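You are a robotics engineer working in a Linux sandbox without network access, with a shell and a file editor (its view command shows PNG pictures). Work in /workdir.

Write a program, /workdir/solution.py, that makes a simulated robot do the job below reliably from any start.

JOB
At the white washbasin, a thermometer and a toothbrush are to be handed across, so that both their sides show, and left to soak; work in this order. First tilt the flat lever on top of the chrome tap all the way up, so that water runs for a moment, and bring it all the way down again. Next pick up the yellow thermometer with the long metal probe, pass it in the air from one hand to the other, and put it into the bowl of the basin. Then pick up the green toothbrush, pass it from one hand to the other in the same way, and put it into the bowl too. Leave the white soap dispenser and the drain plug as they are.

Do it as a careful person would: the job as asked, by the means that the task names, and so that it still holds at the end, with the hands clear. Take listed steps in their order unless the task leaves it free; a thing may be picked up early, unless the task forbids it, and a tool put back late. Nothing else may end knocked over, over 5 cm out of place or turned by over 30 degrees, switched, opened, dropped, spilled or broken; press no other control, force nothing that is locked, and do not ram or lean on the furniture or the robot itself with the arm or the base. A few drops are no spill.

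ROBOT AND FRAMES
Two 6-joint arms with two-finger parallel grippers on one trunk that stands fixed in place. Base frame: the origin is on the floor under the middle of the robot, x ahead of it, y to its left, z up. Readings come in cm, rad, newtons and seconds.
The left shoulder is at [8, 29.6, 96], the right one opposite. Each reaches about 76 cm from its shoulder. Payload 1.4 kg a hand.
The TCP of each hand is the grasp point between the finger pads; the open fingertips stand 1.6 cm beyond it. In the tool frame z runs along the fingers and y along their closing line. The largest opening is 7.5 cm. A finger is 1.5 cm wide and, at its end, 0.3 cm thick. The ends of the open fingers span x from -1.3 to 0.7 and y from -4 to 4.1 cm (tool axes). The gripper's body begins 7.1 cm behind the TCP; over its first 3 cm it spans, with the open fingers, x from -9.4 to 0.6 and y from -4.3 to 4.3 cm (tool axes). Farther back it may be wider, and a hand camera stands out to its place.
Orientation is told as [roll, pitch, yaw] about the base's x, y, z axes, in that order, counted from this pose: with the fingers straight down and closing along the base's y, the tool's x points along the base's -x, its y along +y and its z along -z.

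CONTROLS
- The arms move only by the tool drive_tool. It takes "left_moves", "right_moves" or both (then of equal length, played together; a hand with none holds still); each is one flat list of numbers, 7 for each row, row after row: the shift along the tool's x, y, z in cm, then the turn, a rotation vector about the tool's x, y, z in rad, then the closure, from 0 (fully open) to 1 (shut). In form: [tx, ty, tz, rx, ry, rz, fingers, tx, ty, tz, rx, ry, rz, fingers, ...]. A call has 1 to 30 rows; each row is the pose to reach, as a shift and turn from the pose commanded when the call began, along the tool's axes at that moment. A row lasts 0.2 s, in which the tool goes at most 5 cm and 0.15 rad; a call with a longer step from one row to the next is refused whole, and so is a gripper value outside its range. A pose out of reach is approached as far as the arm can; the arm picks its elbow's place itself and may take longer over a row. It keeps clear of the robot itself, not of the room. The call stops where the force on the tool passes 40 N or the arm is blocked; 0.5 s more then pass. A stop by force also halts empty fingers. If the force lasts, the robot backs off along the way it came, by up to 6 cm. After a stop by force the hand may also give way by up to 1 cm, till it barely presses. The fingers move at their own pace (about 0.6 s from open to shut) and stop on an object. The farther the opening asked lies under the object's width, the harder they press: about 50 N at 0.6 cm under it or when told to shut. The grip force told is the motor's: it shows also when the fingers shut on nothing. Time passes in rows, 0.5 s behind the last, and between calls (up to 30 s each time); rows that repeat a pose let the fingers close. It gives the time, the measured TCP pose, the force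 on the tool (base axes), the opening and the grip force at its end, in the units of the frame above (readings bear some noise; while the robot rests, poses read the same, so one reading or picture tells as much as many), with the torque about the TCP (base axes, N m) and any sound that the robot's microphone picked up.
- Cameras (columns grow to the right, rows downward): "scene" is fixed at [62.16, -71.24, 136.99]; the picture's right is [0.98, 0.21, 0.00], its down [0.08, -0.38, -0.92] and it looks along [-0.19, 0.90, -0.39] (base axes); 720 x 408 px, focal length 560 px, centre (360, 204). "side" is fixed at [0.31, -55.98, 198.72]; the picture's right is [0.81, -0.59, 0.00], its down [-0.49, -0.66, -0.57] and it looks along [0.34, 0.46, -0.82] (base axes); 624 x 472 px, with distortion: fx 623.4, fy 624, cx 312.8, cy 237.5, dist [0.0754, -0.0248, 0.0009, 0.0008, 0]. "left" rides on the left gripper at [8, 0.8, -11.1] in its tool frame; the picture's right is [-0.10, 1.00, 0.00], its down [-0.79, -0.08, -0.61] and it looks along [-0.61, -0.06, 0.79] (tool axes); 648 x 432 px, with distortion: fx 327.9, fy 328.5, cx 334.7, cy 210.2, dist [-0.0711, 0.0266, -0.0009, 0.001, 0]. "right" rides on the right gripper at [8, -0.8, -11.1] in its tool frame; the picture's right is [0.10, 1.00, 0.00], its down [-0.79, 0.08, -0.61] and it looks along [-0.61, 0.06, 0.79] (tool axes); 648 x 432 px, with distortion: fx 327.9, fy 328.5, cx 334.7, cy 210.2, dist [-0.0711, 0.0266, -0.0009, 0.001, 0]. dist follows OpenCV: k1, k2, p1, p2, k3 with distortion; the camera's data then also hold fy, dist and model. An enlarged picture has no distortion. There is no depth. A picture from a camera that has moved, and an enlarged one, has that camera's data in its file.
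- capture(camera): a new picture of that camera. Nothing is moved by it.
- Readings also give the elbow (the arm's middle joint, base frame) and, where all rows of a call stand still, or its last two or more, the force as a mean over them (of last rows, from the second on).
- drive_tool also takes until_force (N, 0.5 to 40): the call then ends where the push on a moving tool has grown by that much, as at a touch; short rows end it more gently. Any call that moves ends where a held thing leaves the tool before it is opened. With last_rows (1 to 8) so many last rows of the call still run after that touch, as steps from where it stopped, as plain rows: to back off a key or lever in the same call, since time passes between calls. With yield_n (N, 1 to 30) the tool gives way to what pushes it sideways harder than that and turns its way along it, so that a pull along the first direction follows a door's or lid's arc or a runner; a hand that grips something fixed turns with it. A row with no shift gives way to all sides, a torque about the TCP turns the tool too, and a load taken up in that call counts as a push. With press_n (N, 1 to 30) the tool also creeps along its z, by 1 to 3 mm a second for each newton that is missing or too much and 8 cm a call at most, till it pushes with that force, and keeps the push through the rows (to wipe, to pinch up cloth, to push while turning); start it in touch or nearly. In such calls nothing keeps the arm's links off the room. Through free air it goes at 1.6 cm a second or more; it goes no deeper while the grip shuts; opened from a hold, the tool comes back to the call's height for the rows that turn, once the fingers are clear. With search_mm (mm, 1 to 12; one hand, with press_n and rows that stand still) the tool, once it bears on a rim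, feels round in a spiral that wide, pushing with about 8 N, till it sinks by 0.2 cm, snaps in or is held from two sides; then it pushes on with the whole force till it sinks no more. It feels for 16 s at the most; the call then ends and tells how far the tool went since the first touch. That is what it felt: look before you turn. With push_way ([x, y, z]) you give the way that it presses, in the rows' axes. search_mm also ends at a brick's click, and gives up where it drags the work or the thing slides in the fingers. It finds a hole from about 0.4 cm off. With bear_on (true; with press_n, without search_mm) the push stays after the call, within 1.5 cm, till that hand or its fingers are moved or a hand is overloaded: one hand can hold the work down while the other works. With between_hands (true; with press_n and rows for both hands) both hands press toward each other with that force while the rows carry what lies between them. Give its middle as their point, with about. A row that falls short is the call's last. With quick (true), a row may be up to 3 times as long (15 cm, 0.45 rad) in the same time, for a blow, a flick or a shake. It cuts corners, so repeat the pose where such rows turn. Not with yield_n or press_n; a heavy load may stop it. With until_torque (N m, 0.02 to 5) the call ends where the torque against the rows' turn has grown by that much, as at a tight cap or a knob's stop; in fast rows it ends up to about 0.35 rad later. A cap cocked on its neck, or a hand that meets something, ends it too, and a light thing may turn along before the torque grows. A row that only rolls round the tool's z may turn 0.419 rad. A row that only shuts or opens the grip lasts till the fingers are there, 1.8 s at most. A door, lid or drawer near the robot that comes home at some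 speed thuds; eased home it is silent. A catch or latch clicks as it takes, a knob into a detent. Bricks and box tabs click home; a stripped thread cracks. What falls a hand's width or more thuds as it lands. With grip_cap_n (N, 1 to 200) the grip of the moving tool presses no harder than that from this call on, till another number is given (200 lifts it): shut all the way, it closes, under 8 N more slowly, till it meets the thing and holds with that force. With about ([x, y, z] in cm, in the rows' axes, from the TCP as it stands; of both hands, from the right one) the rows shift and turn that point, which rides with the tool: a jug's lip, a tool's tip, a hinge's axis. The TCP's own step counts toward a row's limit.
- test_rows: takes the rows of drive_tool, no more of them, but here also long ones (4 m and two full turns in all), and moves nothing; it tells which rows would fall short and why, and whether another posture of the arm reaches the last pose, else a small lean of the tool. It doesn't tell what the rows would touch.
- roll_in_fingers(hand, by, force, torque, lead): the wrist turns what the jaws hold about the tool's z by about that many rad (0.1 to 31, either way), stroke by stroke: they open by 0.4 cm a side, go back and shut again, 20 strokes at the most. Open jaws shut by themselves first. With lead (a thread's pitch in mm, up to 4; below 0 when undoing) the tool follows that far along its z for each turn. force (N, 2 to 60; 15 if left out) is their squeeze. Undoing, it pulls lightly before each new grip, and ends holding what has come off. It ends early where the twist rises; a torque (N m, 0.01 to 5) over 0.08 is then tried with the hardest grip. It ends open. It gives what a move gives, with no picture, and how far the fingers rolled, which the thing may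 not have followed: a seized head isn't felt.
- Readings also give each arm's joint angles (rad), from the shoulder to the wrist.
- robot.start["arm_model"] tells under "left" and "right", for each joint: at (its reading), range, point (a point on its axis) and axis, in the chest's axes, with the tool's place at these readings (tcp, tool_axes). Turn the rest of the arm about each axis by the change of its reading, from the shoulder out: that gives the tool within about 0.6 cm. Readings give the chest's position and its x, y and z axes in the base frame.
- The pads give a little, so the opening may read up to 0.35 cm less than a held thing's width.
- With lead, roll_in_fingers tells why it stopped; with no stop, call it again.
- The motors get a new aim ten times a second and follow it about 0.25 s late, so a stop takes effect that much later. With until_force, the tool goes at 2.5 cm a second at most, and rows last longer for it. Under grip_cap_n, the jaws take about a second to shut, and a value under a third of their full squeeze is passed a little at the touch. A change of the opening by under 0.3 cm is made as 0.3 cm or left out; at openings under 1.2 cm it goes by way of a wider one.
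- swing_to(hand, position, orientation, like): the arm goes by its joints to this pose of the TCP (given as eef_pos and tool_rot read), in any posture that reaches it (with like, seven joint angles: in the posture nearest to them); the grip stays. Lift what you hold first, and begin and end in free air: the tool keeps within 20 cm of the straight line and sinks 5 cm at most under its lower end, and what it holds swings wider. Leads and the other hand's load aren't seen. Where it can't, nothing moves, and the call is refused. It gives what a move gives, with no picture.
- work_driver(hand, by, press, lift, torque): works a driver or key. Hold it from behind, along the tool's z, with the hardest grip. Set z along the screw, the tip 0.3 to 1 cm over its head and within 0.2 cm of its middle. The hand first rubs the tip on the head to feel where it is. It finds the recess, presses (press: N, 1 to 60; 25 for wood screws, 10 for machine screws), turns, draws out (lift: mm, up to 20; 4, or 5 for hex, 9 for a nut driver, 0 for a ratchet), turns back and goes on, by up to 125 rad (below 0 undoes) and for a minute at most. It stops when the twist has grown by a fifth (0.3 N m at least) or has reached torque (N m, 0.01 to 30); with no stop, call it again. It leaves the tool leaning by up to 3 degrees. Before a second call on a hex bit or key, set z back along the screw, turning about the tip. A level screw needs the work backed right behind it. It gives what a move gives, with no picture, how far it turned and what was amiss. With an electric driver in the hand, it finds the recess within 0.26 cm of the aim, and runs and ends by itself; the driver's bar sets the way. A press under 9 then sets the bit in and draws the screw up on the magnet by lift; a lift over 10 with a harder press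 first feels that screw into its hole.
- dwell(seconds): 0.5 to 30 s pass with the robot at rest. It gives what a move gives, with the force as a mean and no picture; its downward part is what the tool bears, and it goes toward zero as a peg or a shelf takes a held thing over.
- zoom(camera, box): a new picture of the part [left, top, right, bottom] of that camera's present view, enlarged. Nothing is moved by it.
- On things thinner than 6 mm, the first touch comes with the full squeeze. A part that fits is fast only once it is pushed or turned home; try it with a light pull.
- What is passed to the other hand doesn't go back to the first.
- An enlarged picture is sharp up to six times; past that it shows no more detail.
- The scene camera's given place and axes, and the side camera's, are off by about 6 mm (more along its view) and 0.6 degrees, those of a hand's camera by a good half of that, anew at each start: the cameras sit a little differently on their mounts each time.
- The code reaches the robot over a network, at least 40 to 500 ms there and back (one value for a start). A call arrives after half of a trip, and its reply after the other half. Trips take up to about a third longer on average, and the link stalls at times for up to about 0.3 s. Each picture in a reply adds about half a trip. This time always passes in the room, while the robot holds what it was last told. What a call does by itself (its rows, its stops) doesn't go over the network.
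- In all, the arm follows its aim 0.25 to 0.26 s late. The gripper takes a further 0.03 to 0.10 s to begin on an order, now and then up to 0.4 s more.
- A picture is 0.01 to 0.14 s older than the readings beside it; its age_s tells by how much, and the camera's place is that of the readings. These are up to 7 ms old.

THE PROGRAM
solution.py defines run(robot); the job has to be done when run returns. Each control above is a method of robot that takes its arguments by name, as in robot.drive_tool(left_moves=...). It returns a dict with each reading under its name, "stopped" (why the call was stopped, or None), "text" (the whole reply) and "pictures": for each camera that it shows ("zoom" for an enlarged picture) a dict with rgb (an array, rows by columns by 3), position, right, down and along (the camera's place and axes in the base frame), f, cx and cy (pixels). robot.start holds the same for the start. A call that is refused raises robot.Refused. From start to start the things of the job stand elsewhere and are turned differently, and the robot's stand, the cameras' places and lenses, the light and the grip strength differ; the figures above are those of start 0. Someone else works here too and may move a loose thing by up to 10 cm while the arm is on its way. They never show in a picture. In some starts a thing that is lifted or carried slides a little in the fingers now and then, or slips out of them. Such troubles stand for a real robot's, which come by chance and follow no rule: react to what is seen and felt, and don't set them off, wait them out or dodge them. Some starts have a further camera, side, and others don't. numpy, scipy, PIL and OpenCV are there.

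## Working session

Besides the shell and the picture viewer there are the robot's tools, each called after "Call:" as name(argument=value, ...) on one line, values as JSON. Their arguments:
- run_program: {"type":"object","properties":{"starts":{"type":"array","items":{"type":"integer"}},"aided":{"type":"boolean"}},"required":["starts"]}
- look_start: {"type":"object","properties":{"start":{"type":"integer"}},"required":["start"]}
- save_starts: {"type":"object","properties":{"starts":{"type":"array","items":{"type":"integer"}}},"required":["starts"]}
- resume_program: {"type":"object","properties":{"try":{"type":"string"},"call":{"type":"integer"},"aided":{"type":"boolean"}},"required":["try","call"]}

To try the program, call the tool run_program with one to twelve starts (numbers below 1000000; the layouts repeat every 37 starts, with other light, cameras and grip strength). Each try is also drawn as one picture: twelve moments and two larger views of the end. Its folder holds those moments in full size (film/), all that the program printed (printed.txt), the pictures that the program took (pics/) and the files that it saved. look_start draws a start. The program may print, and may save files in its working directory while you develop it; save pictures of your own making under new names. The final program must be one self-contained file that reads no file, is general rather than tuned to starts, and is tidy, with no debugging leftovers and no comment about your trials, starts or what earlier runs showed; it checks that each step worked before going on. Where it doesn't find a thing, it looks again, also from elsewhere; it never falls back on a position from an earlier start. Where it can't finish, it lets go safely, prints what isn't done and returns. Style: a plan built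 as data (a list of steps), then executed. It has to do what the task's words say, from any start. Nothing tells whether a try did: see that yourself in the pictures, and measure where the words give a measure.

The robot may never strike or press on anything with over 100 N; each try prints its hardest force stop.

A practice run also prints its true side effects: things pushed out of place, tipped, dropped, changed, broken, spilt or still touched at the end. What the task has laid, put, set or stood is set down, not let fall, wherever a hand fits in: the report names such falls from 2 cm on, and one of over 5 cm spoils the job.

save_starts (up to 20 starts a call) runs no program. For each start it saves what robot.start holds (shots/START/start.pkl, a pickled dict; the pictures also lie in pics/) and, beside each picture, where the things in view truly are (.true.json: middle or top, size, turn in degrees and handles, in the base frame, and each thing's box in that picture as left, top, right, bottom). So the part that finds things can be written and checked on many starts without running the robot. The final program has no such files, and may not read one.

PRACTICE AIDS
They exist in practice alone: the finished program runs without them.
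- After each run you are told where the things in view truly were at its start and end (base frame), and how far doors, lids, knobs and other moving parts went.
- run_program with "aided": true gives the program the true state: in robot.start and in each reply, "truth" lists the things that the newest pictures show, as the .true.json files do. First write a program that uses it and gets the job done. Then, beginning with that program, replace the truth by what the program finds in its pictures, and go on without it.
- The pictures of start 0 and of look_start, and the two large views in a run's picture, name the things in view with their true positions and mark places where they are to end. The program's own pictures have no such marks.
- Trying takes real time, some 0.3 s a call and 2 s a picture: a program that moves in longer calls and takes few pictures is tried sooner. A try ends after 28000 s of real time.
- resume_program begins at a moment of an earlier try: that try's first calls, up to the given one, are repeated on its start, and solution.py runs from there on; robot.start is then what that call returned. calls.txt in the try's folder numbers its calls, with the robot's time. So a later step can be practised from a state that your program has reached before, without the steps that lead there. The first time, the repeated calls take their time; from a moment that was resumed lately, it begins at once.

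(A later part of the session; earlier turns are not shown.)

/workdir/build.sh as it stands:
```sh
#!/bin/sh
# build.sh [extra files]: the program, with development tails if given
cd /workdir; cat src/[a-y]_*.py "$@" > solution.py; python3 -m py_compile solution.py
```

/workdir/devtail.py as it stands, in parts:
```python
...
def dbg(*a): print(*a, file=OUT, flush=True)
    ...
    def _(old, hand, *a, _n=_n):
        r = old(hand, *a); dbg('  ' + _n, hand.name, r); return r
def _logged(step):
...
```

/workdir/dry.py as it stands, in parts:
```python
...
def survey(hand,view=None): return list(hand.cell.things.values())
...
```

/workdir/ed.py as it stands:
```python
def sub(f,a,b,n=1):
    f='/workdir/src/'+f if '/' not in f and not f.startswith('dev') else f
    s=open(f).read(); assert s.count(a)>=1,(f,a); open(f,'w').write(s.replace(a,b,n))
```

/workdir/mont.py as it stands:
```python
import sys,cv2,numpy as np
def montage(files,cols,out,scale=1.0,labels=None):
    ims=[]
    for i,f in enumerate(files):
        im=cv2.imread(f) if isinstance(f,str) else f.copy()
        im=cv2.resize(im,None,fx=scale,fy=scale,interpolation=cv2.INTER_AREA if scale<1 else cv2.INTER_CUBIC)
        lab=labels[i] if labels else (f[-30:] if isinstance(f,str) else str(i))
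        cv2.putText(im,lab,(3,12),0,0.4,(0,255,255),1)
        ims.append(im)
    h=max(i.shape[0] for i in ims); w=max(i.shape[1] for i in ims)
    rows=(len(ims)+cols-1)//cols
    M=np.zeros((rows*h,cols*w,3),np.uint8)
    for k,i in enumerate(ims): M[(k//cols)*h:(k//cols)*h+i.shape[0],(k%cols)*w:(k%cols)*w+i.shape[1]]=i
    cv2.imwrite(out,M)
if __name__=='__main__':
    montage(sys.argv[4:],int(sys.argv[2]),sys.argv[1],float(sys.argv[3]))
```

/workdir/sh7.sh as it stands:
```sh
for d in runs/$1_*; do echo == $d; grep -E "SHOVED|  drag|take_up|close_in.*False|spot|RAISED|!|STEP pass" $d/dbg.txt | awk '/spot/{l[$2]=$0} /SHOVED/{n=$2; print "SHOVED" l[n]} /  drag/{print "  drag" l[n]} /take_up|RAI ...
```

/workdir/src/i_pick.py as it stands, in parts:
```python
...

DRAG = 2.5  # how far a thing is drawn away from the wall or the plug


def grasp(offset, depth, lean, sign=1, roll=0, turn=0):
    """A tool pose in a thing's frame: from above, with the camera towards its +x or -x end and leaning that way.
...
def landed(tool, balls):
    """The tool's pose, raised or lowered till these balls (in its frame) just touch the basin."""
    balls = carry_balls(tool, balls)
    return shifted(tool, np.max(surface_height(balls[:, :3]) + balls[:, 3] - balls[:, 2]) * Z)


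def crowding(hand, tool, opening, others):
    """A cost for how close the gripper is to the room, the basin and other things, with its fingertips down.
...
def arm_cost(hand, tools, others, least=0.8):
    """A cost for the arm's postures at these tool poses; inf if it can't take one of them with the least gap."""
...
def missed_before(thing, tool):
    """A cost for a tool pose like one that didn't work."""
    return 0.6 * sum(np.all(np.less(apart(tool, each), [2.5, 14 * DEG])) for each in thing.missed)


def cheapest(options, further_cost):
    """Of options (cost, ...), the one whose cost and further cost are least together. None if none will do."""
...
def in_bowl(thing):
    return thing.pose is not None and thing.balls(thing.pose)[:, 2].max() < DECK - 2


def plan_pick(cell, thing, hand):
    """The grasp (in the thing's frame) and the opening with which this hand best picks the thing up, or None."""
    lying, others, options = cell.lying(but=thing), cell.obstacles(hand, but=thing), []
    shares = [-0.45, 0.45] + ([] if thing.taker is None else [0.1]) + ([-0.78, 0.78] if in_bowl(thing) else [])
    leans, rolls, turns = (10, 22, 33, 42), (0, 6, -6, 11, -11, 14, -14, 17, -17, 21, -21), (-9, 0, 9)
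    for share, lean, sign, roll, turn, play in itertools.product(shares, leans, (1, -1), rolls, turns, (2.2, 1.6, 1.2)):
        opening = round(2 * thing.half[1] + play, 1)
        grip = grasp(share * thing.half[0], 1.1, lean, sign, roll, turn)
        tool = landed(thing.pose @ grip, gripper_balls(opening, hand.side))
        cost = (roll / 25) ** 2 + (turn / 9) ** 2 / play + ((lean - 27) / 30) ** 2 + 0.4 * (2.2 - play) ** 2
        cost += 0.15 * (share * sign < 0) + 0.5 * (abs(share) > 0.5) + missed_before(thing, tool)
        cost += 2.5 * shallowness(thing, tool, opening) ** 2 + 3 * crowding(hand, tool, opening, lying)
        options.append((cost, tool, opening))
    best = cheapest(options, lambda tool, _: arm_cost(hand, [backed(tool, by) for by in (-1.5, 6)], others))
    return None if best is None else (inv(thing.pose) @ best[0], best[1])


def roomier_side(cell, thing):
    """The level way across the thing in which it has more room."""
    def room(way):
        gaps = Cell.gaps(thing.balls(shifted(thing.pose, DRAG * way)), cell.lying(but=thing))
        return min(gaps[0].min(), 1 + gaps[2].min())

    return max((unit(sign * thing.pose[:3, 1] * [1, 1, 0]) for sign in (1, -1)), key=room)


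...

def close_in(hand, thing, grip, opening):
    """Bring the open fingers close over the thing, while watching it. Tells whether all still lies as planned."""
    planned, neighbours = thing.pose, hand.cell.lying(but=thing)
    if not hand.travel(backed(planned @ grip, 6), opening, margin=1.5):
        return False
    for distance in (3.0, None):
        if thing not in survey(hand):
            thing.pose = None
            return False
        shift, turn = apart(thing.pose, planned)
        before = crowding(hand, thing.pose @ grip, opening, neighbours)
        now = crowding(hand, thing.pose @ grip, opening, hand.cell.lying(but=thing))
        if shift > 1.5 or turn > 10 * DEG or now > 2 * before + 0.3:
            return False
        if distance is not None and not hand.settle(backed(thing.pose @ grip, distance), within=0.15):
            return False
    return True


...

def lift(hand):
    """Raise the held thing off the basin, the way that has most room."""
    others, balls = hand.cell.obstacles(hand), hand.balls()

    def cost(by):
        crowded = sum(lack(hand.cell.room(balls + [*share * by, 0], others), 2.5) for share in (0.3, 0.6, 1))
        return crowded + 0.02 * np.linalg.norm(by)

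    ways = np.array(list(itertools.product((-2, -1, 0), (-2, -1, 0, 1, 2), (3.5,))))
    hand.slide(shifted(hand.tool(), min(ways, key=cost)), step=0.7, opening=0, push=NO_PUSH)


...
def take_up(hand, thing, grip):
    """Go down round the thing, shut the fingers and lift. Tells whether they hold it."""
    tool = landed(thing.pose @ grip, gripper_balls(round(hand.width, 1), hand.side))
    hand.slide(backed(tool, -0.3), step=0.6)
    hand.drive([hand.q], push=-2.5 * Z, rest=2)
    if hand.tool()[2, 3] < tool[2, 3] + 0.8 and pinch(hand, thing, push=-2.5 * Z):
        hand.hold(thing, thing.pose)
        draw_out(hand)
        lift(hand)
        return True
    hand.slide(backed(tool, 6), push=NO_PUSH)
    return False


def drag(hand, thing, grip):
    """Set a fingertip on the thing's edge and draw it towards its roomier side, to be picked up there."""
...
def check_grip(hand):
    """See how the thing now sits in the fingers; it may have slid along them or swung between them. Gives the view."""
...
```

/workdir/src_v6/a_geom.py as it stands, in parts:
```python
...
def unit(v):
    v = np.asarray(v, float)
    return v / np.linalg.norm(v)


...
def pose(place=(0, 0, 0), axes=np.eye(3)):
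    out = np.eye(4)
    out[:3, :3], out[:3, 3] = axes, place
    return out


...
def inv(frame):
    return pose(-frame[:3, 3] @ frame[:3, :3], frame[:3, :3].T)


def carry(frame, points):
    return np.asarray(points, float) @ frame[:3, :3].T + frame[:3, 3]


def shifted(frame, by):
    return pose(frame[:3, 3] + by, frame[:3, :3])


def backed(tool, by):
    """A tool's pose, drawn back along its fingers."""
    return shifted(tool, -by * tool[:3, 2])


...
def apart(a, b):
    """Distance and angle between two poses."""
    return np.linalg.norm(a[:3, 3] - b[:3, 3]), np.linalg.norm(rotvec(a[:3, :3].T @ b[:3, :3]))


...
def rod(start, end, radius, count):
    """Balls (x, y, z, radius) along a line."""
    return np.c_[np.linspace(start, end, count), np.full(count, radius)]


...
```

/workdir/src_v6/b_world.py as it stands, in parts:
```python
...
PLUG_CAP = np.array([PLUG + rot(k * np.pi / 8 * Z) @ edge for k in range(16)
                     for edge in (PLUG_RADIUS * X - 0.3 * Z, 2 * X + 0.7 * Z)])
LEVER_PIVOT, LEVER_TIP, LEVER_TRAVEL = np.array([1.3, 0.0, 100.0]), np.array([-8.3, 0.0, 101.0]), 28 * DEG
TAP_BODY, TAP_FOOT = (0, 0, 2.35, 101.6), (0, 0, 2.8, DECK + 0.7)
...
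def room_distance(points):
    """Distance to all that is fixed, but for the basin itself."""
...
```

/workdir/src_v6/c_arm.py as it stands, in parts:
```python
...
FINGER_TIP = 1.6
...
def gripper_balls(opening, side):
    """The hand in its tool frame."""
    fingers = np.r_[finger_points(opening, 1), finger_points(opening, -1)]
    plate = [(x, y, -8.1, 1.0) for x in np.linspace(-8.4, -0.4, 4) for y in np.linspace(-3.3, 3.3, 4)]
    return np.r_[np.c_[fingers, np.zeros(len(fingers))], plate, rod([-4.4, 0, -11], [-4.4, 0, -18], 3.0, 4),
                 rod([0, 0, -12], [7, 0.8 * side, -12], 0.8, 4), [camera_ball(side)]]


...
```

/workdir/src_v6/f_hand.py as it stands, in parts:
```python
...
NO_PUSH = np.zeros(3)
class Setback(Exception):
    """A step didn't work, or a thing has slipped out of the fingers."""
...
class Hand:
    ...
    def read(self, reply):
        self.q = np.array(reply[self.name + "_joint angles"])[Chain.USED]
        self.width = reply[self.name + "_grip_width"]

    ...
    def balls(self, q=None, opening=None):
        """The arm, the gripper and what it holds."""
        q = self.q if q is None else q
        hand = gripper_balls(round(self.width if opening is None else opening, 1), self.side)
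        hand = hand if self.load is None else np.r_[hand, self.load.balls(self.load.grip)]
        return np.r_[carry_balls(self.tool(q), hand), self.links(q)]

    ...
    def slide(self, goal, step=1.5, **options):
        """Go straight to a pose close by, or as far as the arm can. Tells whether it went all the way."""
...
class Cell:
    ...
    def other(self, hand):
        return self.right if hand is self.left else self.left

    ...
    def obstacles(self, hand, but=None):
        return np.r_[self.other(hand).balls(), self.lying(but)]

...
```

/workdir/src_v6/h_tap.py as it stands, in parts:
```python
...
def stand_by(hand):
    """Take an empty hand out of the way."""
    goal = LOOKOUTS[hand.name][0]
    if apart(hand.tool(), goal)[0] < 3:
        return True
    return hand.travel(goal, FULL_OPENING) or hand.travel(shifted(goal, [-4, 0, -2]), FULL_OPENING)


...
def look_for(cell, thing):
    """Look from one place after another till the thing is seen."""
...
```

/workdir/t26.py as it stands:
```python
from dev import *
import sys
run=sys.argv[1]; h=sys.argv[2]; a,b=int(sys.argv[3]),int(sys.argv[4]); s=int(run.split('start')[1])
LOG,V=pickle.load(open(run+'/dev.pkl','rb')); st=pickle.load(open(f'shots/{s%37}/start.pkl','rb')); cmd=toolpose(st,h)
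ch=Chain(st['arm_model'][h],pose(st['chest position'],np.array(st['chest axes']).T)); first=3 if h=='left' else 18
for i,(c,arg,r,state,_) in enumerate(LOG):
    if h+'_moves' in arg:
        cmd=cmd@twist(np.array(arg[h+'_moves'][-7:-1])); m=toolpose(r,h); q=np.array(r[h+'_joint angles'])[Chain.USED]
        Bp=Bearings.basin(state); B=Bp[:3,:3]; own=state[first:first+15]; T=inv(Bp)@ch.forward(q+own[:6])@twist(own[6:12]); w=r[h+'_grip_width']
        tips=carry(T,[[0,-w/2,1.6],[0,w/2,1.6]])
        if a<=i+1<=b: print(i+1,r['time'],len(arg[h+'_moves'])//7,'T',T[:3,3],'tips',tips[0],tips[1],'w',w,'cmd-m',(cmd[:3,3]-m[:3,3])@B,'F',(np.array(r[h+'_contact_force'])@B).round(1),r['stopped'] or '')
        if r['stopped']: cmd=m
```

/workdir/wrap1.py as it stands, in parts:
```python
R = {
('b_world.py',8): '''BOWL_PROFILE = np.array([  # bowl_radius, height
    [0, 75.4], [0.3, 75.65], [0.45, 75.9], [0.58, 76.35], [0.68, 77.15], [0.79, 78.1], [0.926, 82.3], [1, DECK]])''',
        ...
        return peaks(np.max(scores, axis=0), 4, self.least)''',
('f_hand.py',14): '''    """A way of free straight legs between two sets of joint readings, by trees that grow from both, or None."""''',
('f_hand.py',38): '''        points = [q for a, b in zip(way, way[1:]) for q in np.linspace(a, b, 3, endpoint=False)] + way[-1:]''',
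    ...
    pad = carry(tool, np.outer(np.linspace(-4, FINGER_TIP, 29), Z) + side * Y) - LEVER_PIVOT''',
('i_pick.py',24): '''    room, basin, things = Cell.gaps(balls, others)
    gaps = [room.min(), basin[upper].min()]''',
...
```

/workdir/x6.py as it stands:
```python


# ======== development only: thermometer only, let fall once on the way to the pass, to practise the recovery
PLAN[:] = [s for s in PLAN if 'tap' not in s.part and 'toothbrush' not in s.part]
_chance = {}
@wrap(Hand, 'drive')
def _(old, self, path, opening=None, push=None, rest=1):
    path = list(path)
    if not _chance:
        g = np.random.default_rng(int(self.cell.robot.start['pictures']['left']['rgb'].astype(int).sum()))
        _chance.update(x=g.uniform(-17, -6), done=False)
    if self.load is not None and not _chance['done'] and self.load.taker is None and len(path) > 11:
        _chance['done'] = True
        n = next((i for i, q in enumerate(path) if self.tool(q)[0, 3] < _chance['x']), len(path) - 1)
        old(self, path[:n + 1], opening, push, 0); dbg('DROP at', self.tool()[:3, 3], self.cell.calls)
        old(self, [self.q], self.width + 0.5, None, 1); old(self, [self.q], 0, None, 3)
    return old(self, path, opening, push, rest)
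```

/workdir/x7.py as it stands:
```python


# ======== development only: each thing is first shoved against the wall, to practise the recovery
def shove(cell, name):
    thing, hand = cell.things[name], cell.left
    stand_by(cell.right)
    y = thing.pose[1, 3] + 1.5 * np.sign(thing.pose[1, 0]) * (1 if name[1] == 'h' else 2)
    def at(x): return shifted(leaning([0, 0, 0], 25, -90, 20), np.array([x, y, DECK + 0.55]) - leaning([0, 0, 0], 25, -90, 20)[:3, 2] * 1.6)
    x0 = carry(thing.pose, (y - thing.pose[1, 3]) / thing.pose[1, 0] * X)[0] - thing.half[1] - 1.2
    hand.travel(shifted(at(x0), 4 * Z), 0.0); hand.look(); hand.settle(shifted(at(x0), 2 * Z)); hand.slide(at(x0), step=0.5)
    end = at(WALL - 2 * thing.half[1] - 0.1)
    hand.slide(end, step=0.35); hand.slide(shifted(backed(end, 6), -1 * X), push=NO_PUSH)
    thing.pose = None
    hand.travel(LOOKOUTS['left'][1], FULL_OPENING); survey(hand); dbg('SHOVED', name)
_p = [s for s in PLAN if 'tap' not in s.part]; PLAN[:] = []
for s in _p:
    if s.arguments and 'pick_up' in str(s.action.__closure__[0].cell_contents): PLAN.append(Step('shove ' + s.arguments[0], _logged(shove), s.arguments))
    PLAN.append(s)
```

```bash
cd /workdir
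cat > t60.py <<'E'
"""t60 RUNS: least clearance of hand+load from the plug over each run's calls (by later-corrected bearings), and lay places"""
from dev import *
import sys,re
for run in sys.argv[1:]:
    s=int(run.split('start')[1]); txt=open(run+'/dbg.txt').read()
    lays=re.findall(r'plan_lay \S+ \[\s*(\S+)\s+(\S+)\s+\S+\s*\] x\[\s*(\S+)\s+(\S+)',txt)
    steps=[]
    for m in re.finditer(r'plan_lay .*\n(?:.*\n)??  look \d+ \w+ (\d*) \S+ at \[.*?\] step \[(.*?)\]',txt): steps.append(f"{m[1]}:{np.linalg.norm([float(x) for x in m[2].split()]):.1f}")
    print(run[5:],' '.join(f'({float(a):.0f},{float(b):.0f},{np.degrees(np.arctan2(float(d),float(c))):.0f})' for a,b,c,d in lays),steps)
E
python3 t60.py runs/018* runs/021* runs/023*; sed -n '/STEP lay_in_bowl toothbrush/,$p' runs/023_start253/dbg.txt | cut -c1-170
```

```text
018_start184 (-25,-5,90) (-17,9,150) [':0.0', '02:0.8']
018_start186 (-24,-7,105) (-16,9,165) (-18,10,180) ['02:0.3', '0235:0.8', '012:0.3']
018_start188 (-24,5,-105) (-27,7,-105) ['02:0.4', '5:0.0']
018_start190 (-24,7,-90) (-26,-3,90) [':0.0', '0:0.0']
018_start192 (-26,3,-75) (-16,9,165) ['012:0.4', '025:0.2']
018_start194 (-24,7,-90) (-26,-3,90) ['012:0.8', '0:0.4']
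018_start196 (-25,1,-90) (-28,-3,90) ['02:0.3', '02:0.3']
018_start198 (-25,-5,90) (-16,9,165) (-18,10,-120) ['2:0.0', '025:0.5', ':0.0']
018_start200 (-24,7,-90) (-28,-3,90) ['012:0.6', '024:0.2']
018_start202 (-25,3,-90) (-16,9,165) ['0:0.0', '025:0.5']
018_start204 (-26,5,-75) (-27,-7,105) ['012:0.4', '0:0.0']
018_start206 (-25,-5,90) (-18,12,180) [':0.0', ':0.0']
021_start240 (-24,5,-105) (-12,3,-75) ['03:0.8', '02:0.5']
021_start241 (-26,5,-75) (-27,-5,105) ['012:0.4', '0:0.3']
021_start242 (-25,7,-90) (-28,-3,90) ['04:0.9', '024:0.2']
021_start243 (-25,-5,90) (-17,9,150) ['0:0.0', '02:0.4']
021_start244 (-26,3,-75) (-20,8,-45) ['02:0.9', '0:0.0']
021_start245 (-24,5,-90) ['1:0.0']
021_start246 (-24,-7,105) (-16,9,165) (-18,10,-120) ['02:0.2', '025:0.1', '2:0.0']
021_start247 (-25,1,-90) (-28,-3,90) ['02:0.7', '02:0.4']
021_start248 (-26,3,-75) (-16,9,165) (-27,-9,105) ['02:0.1', '024:0.2', '24:0.0']
021_start249 (-26,3,-75) (-27,-7,105) ['0:0.0', '0:0.0']
021_start250 (-25,-5,90) (-17,9,150) ['024:0.4', '02:0.6']
021_start251 (-25,-5,90) (-17,9,150) ['2:0.0', '02:0.3']
023_start252 (-24,5,-105) (-20,8,-45) ['02:0.5', '02:0.3']
023_start253 (-25,-5,90) (-17,-9,-150) (-16,-9,-165) ['02:0.0', '02:1.6', '0235:0.3']
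023_start254 (-24,-7,105) (-16,9,165) ['02:0.3', '025:0.8']
023_start255 (-24,3,-105) (-20,10,-45) ['0:0.4', '02:0.5']
023_start256 (-25,3,-90) (-20,8,-45) ['012:0.6', '02:0.5']
023_start257 (-24,-7,105) (-28,-5,90) ['02:0.5', '24:0.0']
023_start258 (-25,-5,90) (-16,11,165) [':0.0', '0125:0.5']
023_start259 (-24,-7,105) (-28,-3,90) ['02:0.2', '024:0.1']
023_start260 (-25,-5,90) (-17,9,150) (-16,9,165) ['02:0.0', '02:0.6', '025:0.1']
023_start261 (-25,-5,90) (-16,9,165) ['024:0.9', '0245:0.4']
023_start262 (-25,-5,90) (-17,9,150) ['0:0.0', '02:0.6']
023_start263 (-25,-5,90) ['02:0.7']
STEP lay_in_bowl toothbrush call 80 t 209.8
  grip 82 left 7.5 -> 7.5 0.1 at [-8.94 35.11 96.02] moved [0.08 0.05 0.06] F [ 1.7 -2.2 -0.1]
  look 83 right 012467 40 at [-18.88   5.12  91.43] step [-0.49 -0.17 -0.25] [-0.7 -1.   0.4]
    fit hand 0.72 [ 0.05 -0.   -0.02] [ 0.  2. -0.] 
  plan_lay 4.9s [-16.6  -8.6  77.1] x[-0.87 -0.5   0.04] z[0.03 0.02 1.  ]
  look 86 right 02 15 at [-16.28  -7.21  80.94] step [ 1.27  0.89 -0.02] [ 0.3 -0.6 -0.2]
    fit hand 0.91 [-0.13  0.01 -0.01] [-1.  0. -0.] 
    spot thermometer [-24.5  -4.6  76.9] 91 v10.5 
    settle right [1.56] False
  look 88 right  0 at [-15.3   -7.49  81.12] step [0. 0. 0.] [0. 0. 0.]
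    fit hand 0.92 [ 0.1  -0.   -0.02] [-3.  0.  0.] 
  plan_lay 4.4s [-16.3  -9.3  77.3] x[-0.97 -0.26  0.  ] z[0. 0. 1.]
  look 90 right 0235 34 at [-14.84  -8.49  81.33] step [ 0.21  0.14 -0.12] [0.2 0.1 0.6]
    fit hand 0.91 [-0.07  0.    0.  ] [ 0.  1. -0.] 
    settle right [0.48, 0.63, 0.07] True
  grip 95 right 2.6 -> 2.58 0.1 at [-14.23  -9.04  78.5 ] moved [-0.1  -0.07 -0.08] F [-2.2  1.3  1. ]
  look 97 right 0245 34 at [-16.63  -9.75  84.37] step [-0.21 -0.2   0.12] [-0.   0.1  0.2]
    spot toothbrush [-15.6  -8.8  77.4] -165 v12.5 
STEP stand_back call 97 t 258.2
  grip 99 right 7.5 -> 7.45 0.1 at [-33.27   0.18 105.86] moved [-0.01  0.12  0.07] F [ 3.1 -1.7  2. ]
END 99 266.8
```

```bash
cd /workdir; python3 t26.py runs/023_start253 right 82 97 | cut -c1-170; cat t28.py; python3 - <<'E'
import pickle,numpy as np
np.set_printoptions(precision=2,suppress=True,linewidth=200)
LOG,V=pickle.load(open('/workdir/runs/023_start253/dev.pkl','rb'))
for i in range(82,96):
    c,a,r,st,_=LOG[i]
    if 'right_joint angles' in r: print(i+1,c,np.array(r['right_joint angles']),r['right_elbow'])
for v in V:
    if v['hand']=='right': print(v['call'],LOG[v['call']][3][18:33].round(3) if v['call']<len(LOG) else '')
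E
```

```text
84 234.2 30 T [-14.98  -7.33  81.28] tips [-14.09  -7.43  79.84] [-14.63  -6.48  79.85] w 1.09 cmd-m [0.19 0.11 0.02] F [-9.9  6.4  0. ] 
85 235.1 1 T [-14.83  -7.41  81.48] tips [-13.93  -7.52  80.06] [-14.47  -6.57  80.06] w 1.09 cmd-m [ 0.04  0.21 -0.19] F [-9.9  6.2 -0.1] 
87 237.9 2 T [-15.28  -7.48  81.1 ] tips [-14.35  -7.61  79.7 ] [-14.89  -6.66  79.68] w 1.09 cmd-m [-0.34  0.21 -1.18] F [-11.7   6.8   0.5] 
89 246.0 6 T [-14.56  -8.56  81.31] tips [-13.66  -8.88  79.92] [-13.94  -7.83  79.92] w 1.09 cmd-m [ 0.29 -0.45  0.92] F [ 7.2 -3.7  0. ] 
91 249.8 3 T [-14.15  -9.    80.14] tips [-13.21  -9.34  78.78] [-13.48  -8.28  78.77] w 1.09 cmd-m [-0.12  0.01 -0.64] F [-7.3  5.5  1. ] 
92 250.9 2 T [-14.55  -8.73  79.18] tips [-13.64  -9.04  77.79] [-13.91  -7.99  77.8 ] w 1.09 cmd-m [ 0.04 -0.03  0.11] F [-0.2  0.6 -0.4] 
93 252.0 2 T [-14.44  -8.74  79.8 ] tips [-13.52  -9.06  78.42] [-13.79  -8.    78.42] w 1.09 cmd-m [ 0.37 -0.18  1.22] F [10.8 -6.1  0.5] 
94 254.1 7 T [-14.12  -8.96  78.57] tips [-13.18  -9.29  77.2 ] [-13.45  -8.24  77.2 ] w 1.09 cmd-m [-0.15  0.   -0.78] F [-0.9  0.7  1. ] 
95 255.8 4 T [-14.21  -9.03  78.49] tips [-13.1  -10.09  77.12] [-13.74  -7.59  77.1 ] w 2.58 cmd-m [-0.13  0.04 -0.76] F [-2.2  1.3  1. ] 
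96 258.2 8 T [-16.9   -9.61  84.36] tips [-15.79 -10.67  82.99] [-16.43  -8.17  82.97] w 2.58 cmd-m [0.04 0.04 0.79] F [ 7.6 -5.5 -0.2] 
"""t28.py RUN HAND CALL: clearance along the commanded rows of one call"""
from dev import *
import sys
run=sys.argv[1]; h=sys.argv[2]; want=int(sys.argv[3]); s=int(run.split('start')[1])
LOG,V=pickle.load(open(run+'/dev.pkl','rb')); st=pickle.load(open(f'shots/{s%37}/start.pkl','rb')); cmd=toolpose(st,h)
ch=Chain(st['arm_model'][h],pose(st['chest position'],np.array(st['chest axes']).T)); first=3 if h=='left' else 18; th=the_things(); side=1 if h=='left' else -1
q=np.array(st[h+'_joint angles'])[Chain.USED]
for i,(c,arg,r,state,_) in enumerate(LOG):
    if h+'_moves' in arg:
        rows=np.reshape(arg[h+'_moves'],(-1,7))
        if i+1==want:
            v=[d for d in V if d['call']<want][-1]; Bp=Bearings.basin(state); own=state[first:first+15]
            lying=np.concatenate([th[n].balls(p) for n,(p,_) in v['things'].items() if p is not None])
            for row in rows:
                q=ch.inverse(cmd@twist(row[:6]),0,-.05); T=inv(Bp)@ch.forward(q+own[:6])@twist(own[6:12])
                g=carry_balls(T,gripper_balls(round(7.5*(1-row[6]),1),side)); l=carry_balls(inv(Bp),ch.balls(q+own[:6]))
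                d=np.linalg.norm(g[:,None,:3]-lying[None,:,:3],axis=-1)-g[:,None,3]-lying[None,:,3]; k=np.unravel_index(d.argmin(),d.shape)[0]
                print(T[:3,3],'z',T[:3,2],'hand',Cell.room(g,lying),'links',Cell.room(l,lying),gripper_balls(round(7.5*(1-row[6]),1),side)[k])
        cmd=cmd@twist(rows[-1,:6]); q=np.array(r[h+'_joint angles'])[Chain.USED]
        if r['stopped']: cmd=toolpose(r,h)
84 drive_tool [ 0.24  1.21  0.    0.61  1.    1.13 -1.03] [31.9, -23.72, 105.39]
85 drive_tool [ 0.24  1.21  0.    0.61  1.    1.13 -1.03] [31.9, -23.72, 105.39]
87 drive_tool [ 0.24  1.28  0.    0.46  1.06  1.14 -1.03] [32.5, -23.41, 103.61]
89 drive_tool [ 0.23  1.22  0.    0.59  0.89  1.19 -0.76] [32.0, -23.8, 105.2]
91 drive_tool [ 0.23  1.24  0.    0.59  0.83  1.18 -0.77] [32.3, -23.89, 104.51]
92 drive_tool [ 0.23  1.25  0.    0.6   0.83  1.18 -0.76] [32.4, -23.9, 104.21]
93 drive_tool [ 0.23  1.24  0.    0.61  0.83  1.17 -0.77] [32.31, -23.88, 104.6]
94 drive_tool [ 0.23  1.26  0.    0.62  0.79  1.17 -0.76] [32.4, -23.9, 104.0]
95 drive_tool [ 0.23  1.26  0.    0.62  0.79  1.18 -0.76] [32.4, -23.79, 104.09]
96 drive_tool [ 0.19  1.07  0.    0.76  0.85  1.17 -0.8 ] [30.69, -25.19, 108.73]
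3 [-0.    0.02  0.01  0.03  0.01  0.02 -0.04 -0.01  0.01 -0.01  0.02  0.01  0.04 -0.01  0.05]
5 [ 0.    0.02 -0.    0.05  0.01  0.02  0.23  0.04  0.12 -0.01  0.    0.01  0.33 -0.14 -0.1 ]
16 [ 0.    0.02 -0.    0.05  0.02  0.03  0.18  0.13  0.12 -0.01  0.01  0.01  0.33 -0.14 -0.11]
34 [-0.01  0.02 -0.01  0.06  0.01  0.03 -0.04  0.32  0.17  0.02  0.03 -0.01  0.36 -0.14 -0.17]
37 [-0.01  0.02 -0.01  0.06  0.01  0.03 -0.04  0.32  0.17  0.02  0.03 -0.01  0.36 -0.14 -0.17]
39 [-0.01  0.02 -0.01  0.06  0.01  0.03 -0.04  0.32  0.17  0.02  0.03 -0.01  0.36 -0.14 -0.17]
46 [-0.01  0.01 -0.    0.06  0.01  0.03  0.02  0.33 -0.11  0.02  0.03 -0.    0.37 -0.14 -0.17]
48 [-0.01  0.01 -0.    0.06  0.01  0.03  0.02  0.33 -0.11  0.02  0.03 -0.    0.37 -0.14 -0.17]
55 [-0.01  0.01  0.    0.06  0.01  0.03 -0.12 -0.21 -0.38  0.    0.02  0.    0.46 -0.16 -0.31]
70 [-0.01  0.01 -0.    0.06  0.02  0.03 -0.37 -0.24  0.12  0.01  0.04 -0.01  0.47 -0.16 -0.33]
72 [-0.01  0.01 -0.    0.06  0.02  0.03 -0.37 -0.24  0.12  0.01  0.04 -0.01  0.47 -0.16 -0.33]
76 [-0.01  0.01 -0.    0.06  0.02  0.03 -0.37 -0.24  0.12  0.01  0.04 -0.01  0.47 -0.16 -0.33]
83 [-0.01  0.01  0.    0.06  0.01  0.03 -0.86 -0.35 -0.14 -0.    0.02 -0.    0.47 -0.16 -0.34]
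86 [-0.01  0.02 -0.01  0.07  0.01  0.03  0.16  0.41 -0.19  0.    0.01 -0.01  0.45 -0.15 -0.31]
88 [-0.01  0.02 -0.01  0.07  0.01  0.03  0.16  0.41 -0.19  0.    0.01 -0.01  0.45 -0.15 -0.31]
90 [-0.01  0.02 -0.01  0.07  0.01  0.03  0.36  0.54 -0.3   0.01  0.01  0.01  0.45 -0.15 -0.31]
97 [-0.01  0.02 -0.01  0.07  0.01  0.03  0.14  0.34 -0.2   0.01  0.01  0.01  0.49 -0.16 -0.36]
```

```bash
cd /workdir; python3 - <<'E'
from ed import sub
sub('b_world.py','''LEVER_PIVOT, LEVER_TIP''','''PLUG_GUARD = np.c_[PLUG_CAP, np.full(len(PLUG_CAP), 1.3)]  # a light touch moves the plug, so it gets a wider berth
LEVER_PIVOT, LEVER_TIP''')
sub('f_hand.py','''np.r_[self.other(hand).balls(), self.lying(but)]''','''np.r_[self.other(hand).balls(), self.lying(but), PLUG_GUARD]''')
s=open('src/i_pick.py').read()
a=s.index('def roomier_side'); b=s.index('def close_in')
s=s[:a]+'''def way_out(thing):
    """The level way across a handle that lies close to the wall, the tap or the plug, and away from it. Else None."""
    def room(by):
        return room_distance(rod(*carry(thing.pose, np.outer([-1, 1], thing.half[0] * X)) + by, 0, 7)[:, :3]).min()

    across = unit(thing.pose[:3, 1] * [1, 1, 0])
    return max(across, -across, key=room) if room(0) < thing.half[1] + 1.5 else None


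def plan_drag(cell, thing, hand):
    """As plan_pick, for a thing with no room behind it: one fingertip is to come down on the edge of that side."""
    lying, others, options = cell.lying(but=thing), cell.obstacles(hand, but=thing), []
    way, opening = way_out(thing), 1.8
    if way is None:
        return None
    rolls, bites = (0, 10, -10, 18, -18, 23, -23, 28, -28), (0, 0.2, 0.4, 0.6, 0.9)
    for share, lean, sign, roll, bite in itertools.product((0, 0.45), (10, 22, 33), (1, -1), rolls, bites):
        tool = thing.pose @ grasp(share * thing.half[0], 1.1, lean, sign, roll)
        tips = carry(tool, [[0, y * opening / 2, FINGER_TIP] for y in (-1, 1)]) - thing.pose[:3, 3]
        tool = shifted(tool, (bite - thing.half[1] - (tips @ way).min()) * way)
        tool = landed(tool, gripper_balls(opening, hand.side))
        cost = 3 * bite + (roll / 40) ** 2 + ((lean - 27) / 30) ** 2 + missed_before(thing, tool)
        options.append((cost + crowding(hand, tool, opening, lying), tool, opening))
    return best_grasp(hand, thing, options)


'''+s[b:]
open('src/i_pick.py','w').write(s)
sub('i_pick.py','''    best = cheapest(options, lambda tool, _: arm_cost(hand, [backed(tool, by) for by in (-1.5, 6)], others))
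    return None if best is None else (inv(thing.pose) @ best[0], best[1])
''','''    return best_grasp(hand, thing, options)
''')
sub('i_pick.py','''def plan_pick(cell, thing, hand):''','''def best_grasp(hand, thing, options):
    """Of options (cost, tool, opening), the grasp in the thing's frame and the opening that suit the arm, or None."""
    others = hand.cell.obstacles(hand, but=thing)
    best = cheapest(options, lambda tool, _: arm_cost(hand, [backed(tool, by) for by in (-1.5, 6)], others))
    return None if best is None else (inv(thing.pose) @ best[0], best[1])


def plan_pick(cell, thing, hand):''')
sub('i_pick.py','''    """The grasp (in the thing's frame) and the opening with which this hand best picks the thing up, or None."""
    lying, others, options = cell.lying(but=thing), cell.obstacles(hand, but=thing), []
''','''    """The grasp and the opening with which this hand best picks the thing up, or None."""
    lying, options = cell.lying(but=thing), []
''')
sub('i_pick.py','''    lying, others, options = cell.lying(but=thing), cell.obstacles(hand, but=thing), []
    way, opening = way_out(thing), 1.8
''','''    lying, options, way, opening = cell.lying(but=thing), [], way_out(thing), 1.8
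''')
E
sed -n '/^def way_out/,/^def close_in/p;/^def drag/,/^def check_grip/p;/^def pick_up/,$p' src/i_pick.py
```

```text
def way_out(thing):
    """The level way across a handle that lies close to the wall, the tap or the plug, and away from it. Else None."""
    def room(by):
        return room_distance(rod(*carry(thing.pose, np.outer([-1, 1], thing.half[0] * X)) + by, 0, 7)[:, :3]).min()

    across = unit(thing.pose[:3, 1] * [1, 1, 0])
    return max(across, -across, key=room) if room(0) < thing.half[1] + 1.5 else None


def plan_drag(cell, thing, hand):
    """As plan_pick, for a thing with no room behind it: one fingertip is to come down on the edge of that side."""
    lying, options, way, opening = cell.lying(but=thing), [], way_out(thing), 1.8
    if way is None:
        return None
    rolls, bites = (0, 10, -10, 18, -18, 23, -23, 28, -28), (0, 0.2, 0.4, 0.6, 0.9)
    for share, lean, sign, roll, bite in itertools.product((0, 0.45), (10, 22, 33), (1, -1), rolls, bites):
        tool = thing.pose @ grasp(share * thing.half[0], 1.1, lean, sign, roll)
        tips = carry(tool, [[0, y * opening / 2, FINGER_TIP] for y in (-1, 1)]) - thing.pose[:3, 3]
        tool = shifted(tool, (bite - thing.half[1] - (tips @ way).min()) * way)
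        tool = landed(tool, gripper_balls(opening, hand.side))
        cost = 3 * bite + (roll / 40) ** 2 + ((lean - 27) / 30) ** 2 + missed_before(thing, tool)
        options.append((cost + crowding(hand, tool, opening, lying), tool, opening))
    return best_grasp(hand, thing, options)


def close_in(hand, thing, grip, opening):
def drag(hand, thing, grip):
    """Set a fingertip on the thing's edge and draw it towards its roomier side, to be picked up there."""
    tool, way = thing.pose @ grip, roomier_side(hand.cell, thing)
    hand.slide(shifted(tool, 2.2 * Z), step=0.6, push=-1.5 * way)
    hand.slide(tool, step=0.4, push=-1.5 * way - 3 * Z, rest=2)
    hand.slide(shifted(tool, DRAG * way), step=0.3, push=-3 * Z)
    hand.slide(backed(hand.tool(), 6), push=NO_PUSH)
    if thing not in survey(hand):
        thing.pose = None


def check_grip(hand):
def pick_up(cell, name):
    """Take the thing in a hand. One that is in the bowl after its pass stays there if its taker can't get at it."""
    thing = cell.things[name]
    for _ in range(6):
        if thing.pose is None:
            look_for(cell, thing)
        soaking = thing.taker is not None and in_bowl(thing)
        first = thing.taker or cell.left
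        ways = itertools.product([(plan_pick, take_up), (plan_drag, drag)], [first, cell.other(first)])
        for (planner, action), hand in itertools.islice(ways, 1 if soaking else None):
            stand_by(cell.other(hand))
            plan = planner(cell, thing, hand)
            if plan is not None:
                break
        else:
            if soaking:
                return
            thing.pose = None
            raise Setback(f"no hand can get at the {name}")
        planned = thing.pose
        if close_in(hand, thing, *plan) and action(hand, thing, plan[0]):
            check_grip(hand)
            return
        if thing.pose is None or apart(thing.pose, planned)[0] < 1.5:
            thing.missed.append(planned @ plan[0])
    raise Setback(f"the {name} couldn't be picked up")
```

```bash
cd /workdir; python3 - <<'E'
from ed import sub
s=open('src/i_pick.py').read()
a=s.index('def way_out'); b=s.index('def plan_drag')
s=s[:a]+'''def handle_room(thing, by=0.0):
    """How far the handle, shifted by so much, lies from the wall, the tap and the plug."""
    spine = carry(thing.pose, np.outer(np.linspace(-1, 1, 7), thing.half[0] * X))
    return room_distance(spine + by).min() - thing.half[1]


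def way_out(thing):
    """The level way across the handle in which it gains room."""
    across = unit(thing.pose[:3, 1] * [1, 1, 0])
    return max(across, -across, key=lambda way: handle_room(thing, way))


'''+s[b:]
a=s.index('def drag'); b=s.index('def check_grip')
s=s[:a]+'''def drag(hand, thing, grip):
    """Set a fingertip on the thing's far edge, and draw it to where it has room to be picked up.

    On the deck the finger feels its way down the wall; in the bowl it keeps off the plug.
    """
    tool, way = thing.pose @ grip, way_out(thing)
    feeling = NO_PUSH if in_bowl(thing) else -1.5 * way
    hand.slide(shifted(tool, 2.2 * Z), step=0.6, push=feeling)
    hand.slide(tool, step=0.4, push=feeling - 3 * Z, rest=2)
    hand.slide(shifted(tool, 2.5 * way), step=0.3, push=-3 * Z)
    hand.slide(backed(hand.tool(), 6), push=NO_PUSH)
    if thing not in survey(hand):
        thing.pose = None


'''+s[b:]
a=s.index('def pick_up')
s=s[:a]+'''def choose(thing, methods, hands):
    """The first of these methods (planner, action) and hands that has a plan: hand, action, grasp, opening. Or None."""
    for (planner, action), hand in itertools.product(methods, hands):
        stand_by(hand.cell.other(hand))
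        plan = planner(hand.cell, thing, hand)
        if plan is not None:
            return hand, action, *plan
    return None


def pick_up(cell, name):
    """Take the thing in a hand. One that is in the bowl after its pass stays there if its taker can't get at it."""
    thing = cell.things[name]
    for attempt in range(6):
        if thing.pose is None:
            look_for(cell, thing)
        soaking = thing.taker is not None and in_bowl(thing)
        methods, hands = [(plan_pick, take_up)], [thing.taker or cell.left]
        if not soaking:
            hands.append(cell.other(hands[0]))
            if handle_room(thing) < 1.5:
                methods.insert(0 if attempt == 3 else 1, (plan_drag, drag))
        choice = choose(thing, methods, hands)
        if choice is None and soaking:
            return
        if choice is None:
            thing.pose = None
            raise Setback(f"no hand can get at the {name}")
        (hand, action, grip, opening), planned = choice, thing.pose
        if close_in(hand, thing, grip, opening):
            action(hand, thing, grip)
        if thing.holder is not None:
            check_grip(hand)
            return
        if thing.pose is None or apart(thing.pose, planned)[0] < 1.5:
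            thing.missed.append(planned @ grip)
    raise Setback(f"the {name} couldn't be picked up")
'''
s=s.replace('''
DRAG = 2.5  # how far a thing is drawn away from the wall or the plug

''','')
s=s.replace('''    if way is None:
        return None
''','')
open('src/i_pick.py','w').write(s)
sub('i_pick.py','''    """Go down round the thing, shut the fingers and lift. Tells whether they hold it."""''','''    """Go down round the thing, shut the fingers, and lift it if they hold it."""''')
sub('i_pick.py','''        lift(hand)
        return True
    hand.slide(backed(tool, 6), push=NO_PUSH)
    return False
''','''        lift(hand)
    else:
        hand.slide(backed(tool, 6), push=NO_PUSH)
''')
s=open('devtail.py').read()
s=s.replace("r = old(hand, *a); dbg('  ' + _n, hand.name, r); return r","r = old(hand, *a); dbg('  ' + _n, hand.name, r if _n == 'close_in' else hand.load is not None if _n == 'take_up' else ''); return r")
open('devtail.py','w').write(s)
E
head -12 src/i_pick.py; (python3 dry.py $(seq 0 17) > o1.txt 2>&1 &  python3 dry.py $(seq 18 36) > o2.txt 2>&1; wait); cat o1.txt o2.txt | grep -cE "FAIL|STUCK|None|Error"; grep -E "FAIL|STUCK|None|Error" o1.txt o2.txt | cut -c1-250; head -6 o1.txt
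```

```text
# ---------------------------------------------------------------- picking up

def grasp(offset, depth, lean, sign=1, roll=0, turn=0):
    """A tool pose in a thing's frame: from above, with the camera towards its +x or -x end and leaning that way.

    The handle's axis passes between the fingers at this offset from its middle, and at this depth beyond the TCP.
    """
    axes = rot(turn * DEG * Z) @ rot(roll * DEG * X) @ axes_from(-Z, sign * X) @ rot(-lean * DEG * Y)
    return pose(offset * X - depth * axes[:, 2], axes)

0
0
    pick 1.0s l [ 1.6 13. ] off -1.4 sg +1 lean 31 roll  11 turn 9 w4.2 | pass 0.3s [-18.   7.  92.] | lay 4.0s [-25.   -2.   76.6] 105 t0 f1.1
    pick 1.1s l [-9.3 24.8] off  3.2 sg +1 lean 22 roll   0 turn -0 w3.2 | pass 0.3s [-22.  10.  93.] | lay 4.1s [-19.   10.   77.3] 165 t0 f0.2
1
    pick 1.1s l [1.3 8.4] off  2.5 sg +1 lean 31 roll  11 turn 9 w4.2 | pass 0.3s [-24.   9.  93.] | lay 5.5s [-25.   -0.   76.5] 90 t0 f1.0
    pick 1.4s l [-4.7 11.4] off  3.4 sg +1 lean 33 roll   0 turn 0 w3.2 | pass 0.4s [-25.  10.  93.] | lay 3.8s [-19.   10.   77.2] 150 t0 f0.3
```

```bash
cd /workdir; ./build.sh devtail.py x6.py; ls -d runs/019* runs/020*
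```

```text
runs/019_start208
runs/019_start210
runs/019_start212
runs/019_start214
runs/019_start216
runs/019_start218
runs/019_start220
runs/019_start64
runs/020_start222
runs/020_start223
runs/020_start224
runs/020_start225
runs/020_start226
runs/020_start227
runs/020_start228
runs/020_start229
runs/020_start230
runs/020_start231
runs/020_start232
runs/020_start233
```

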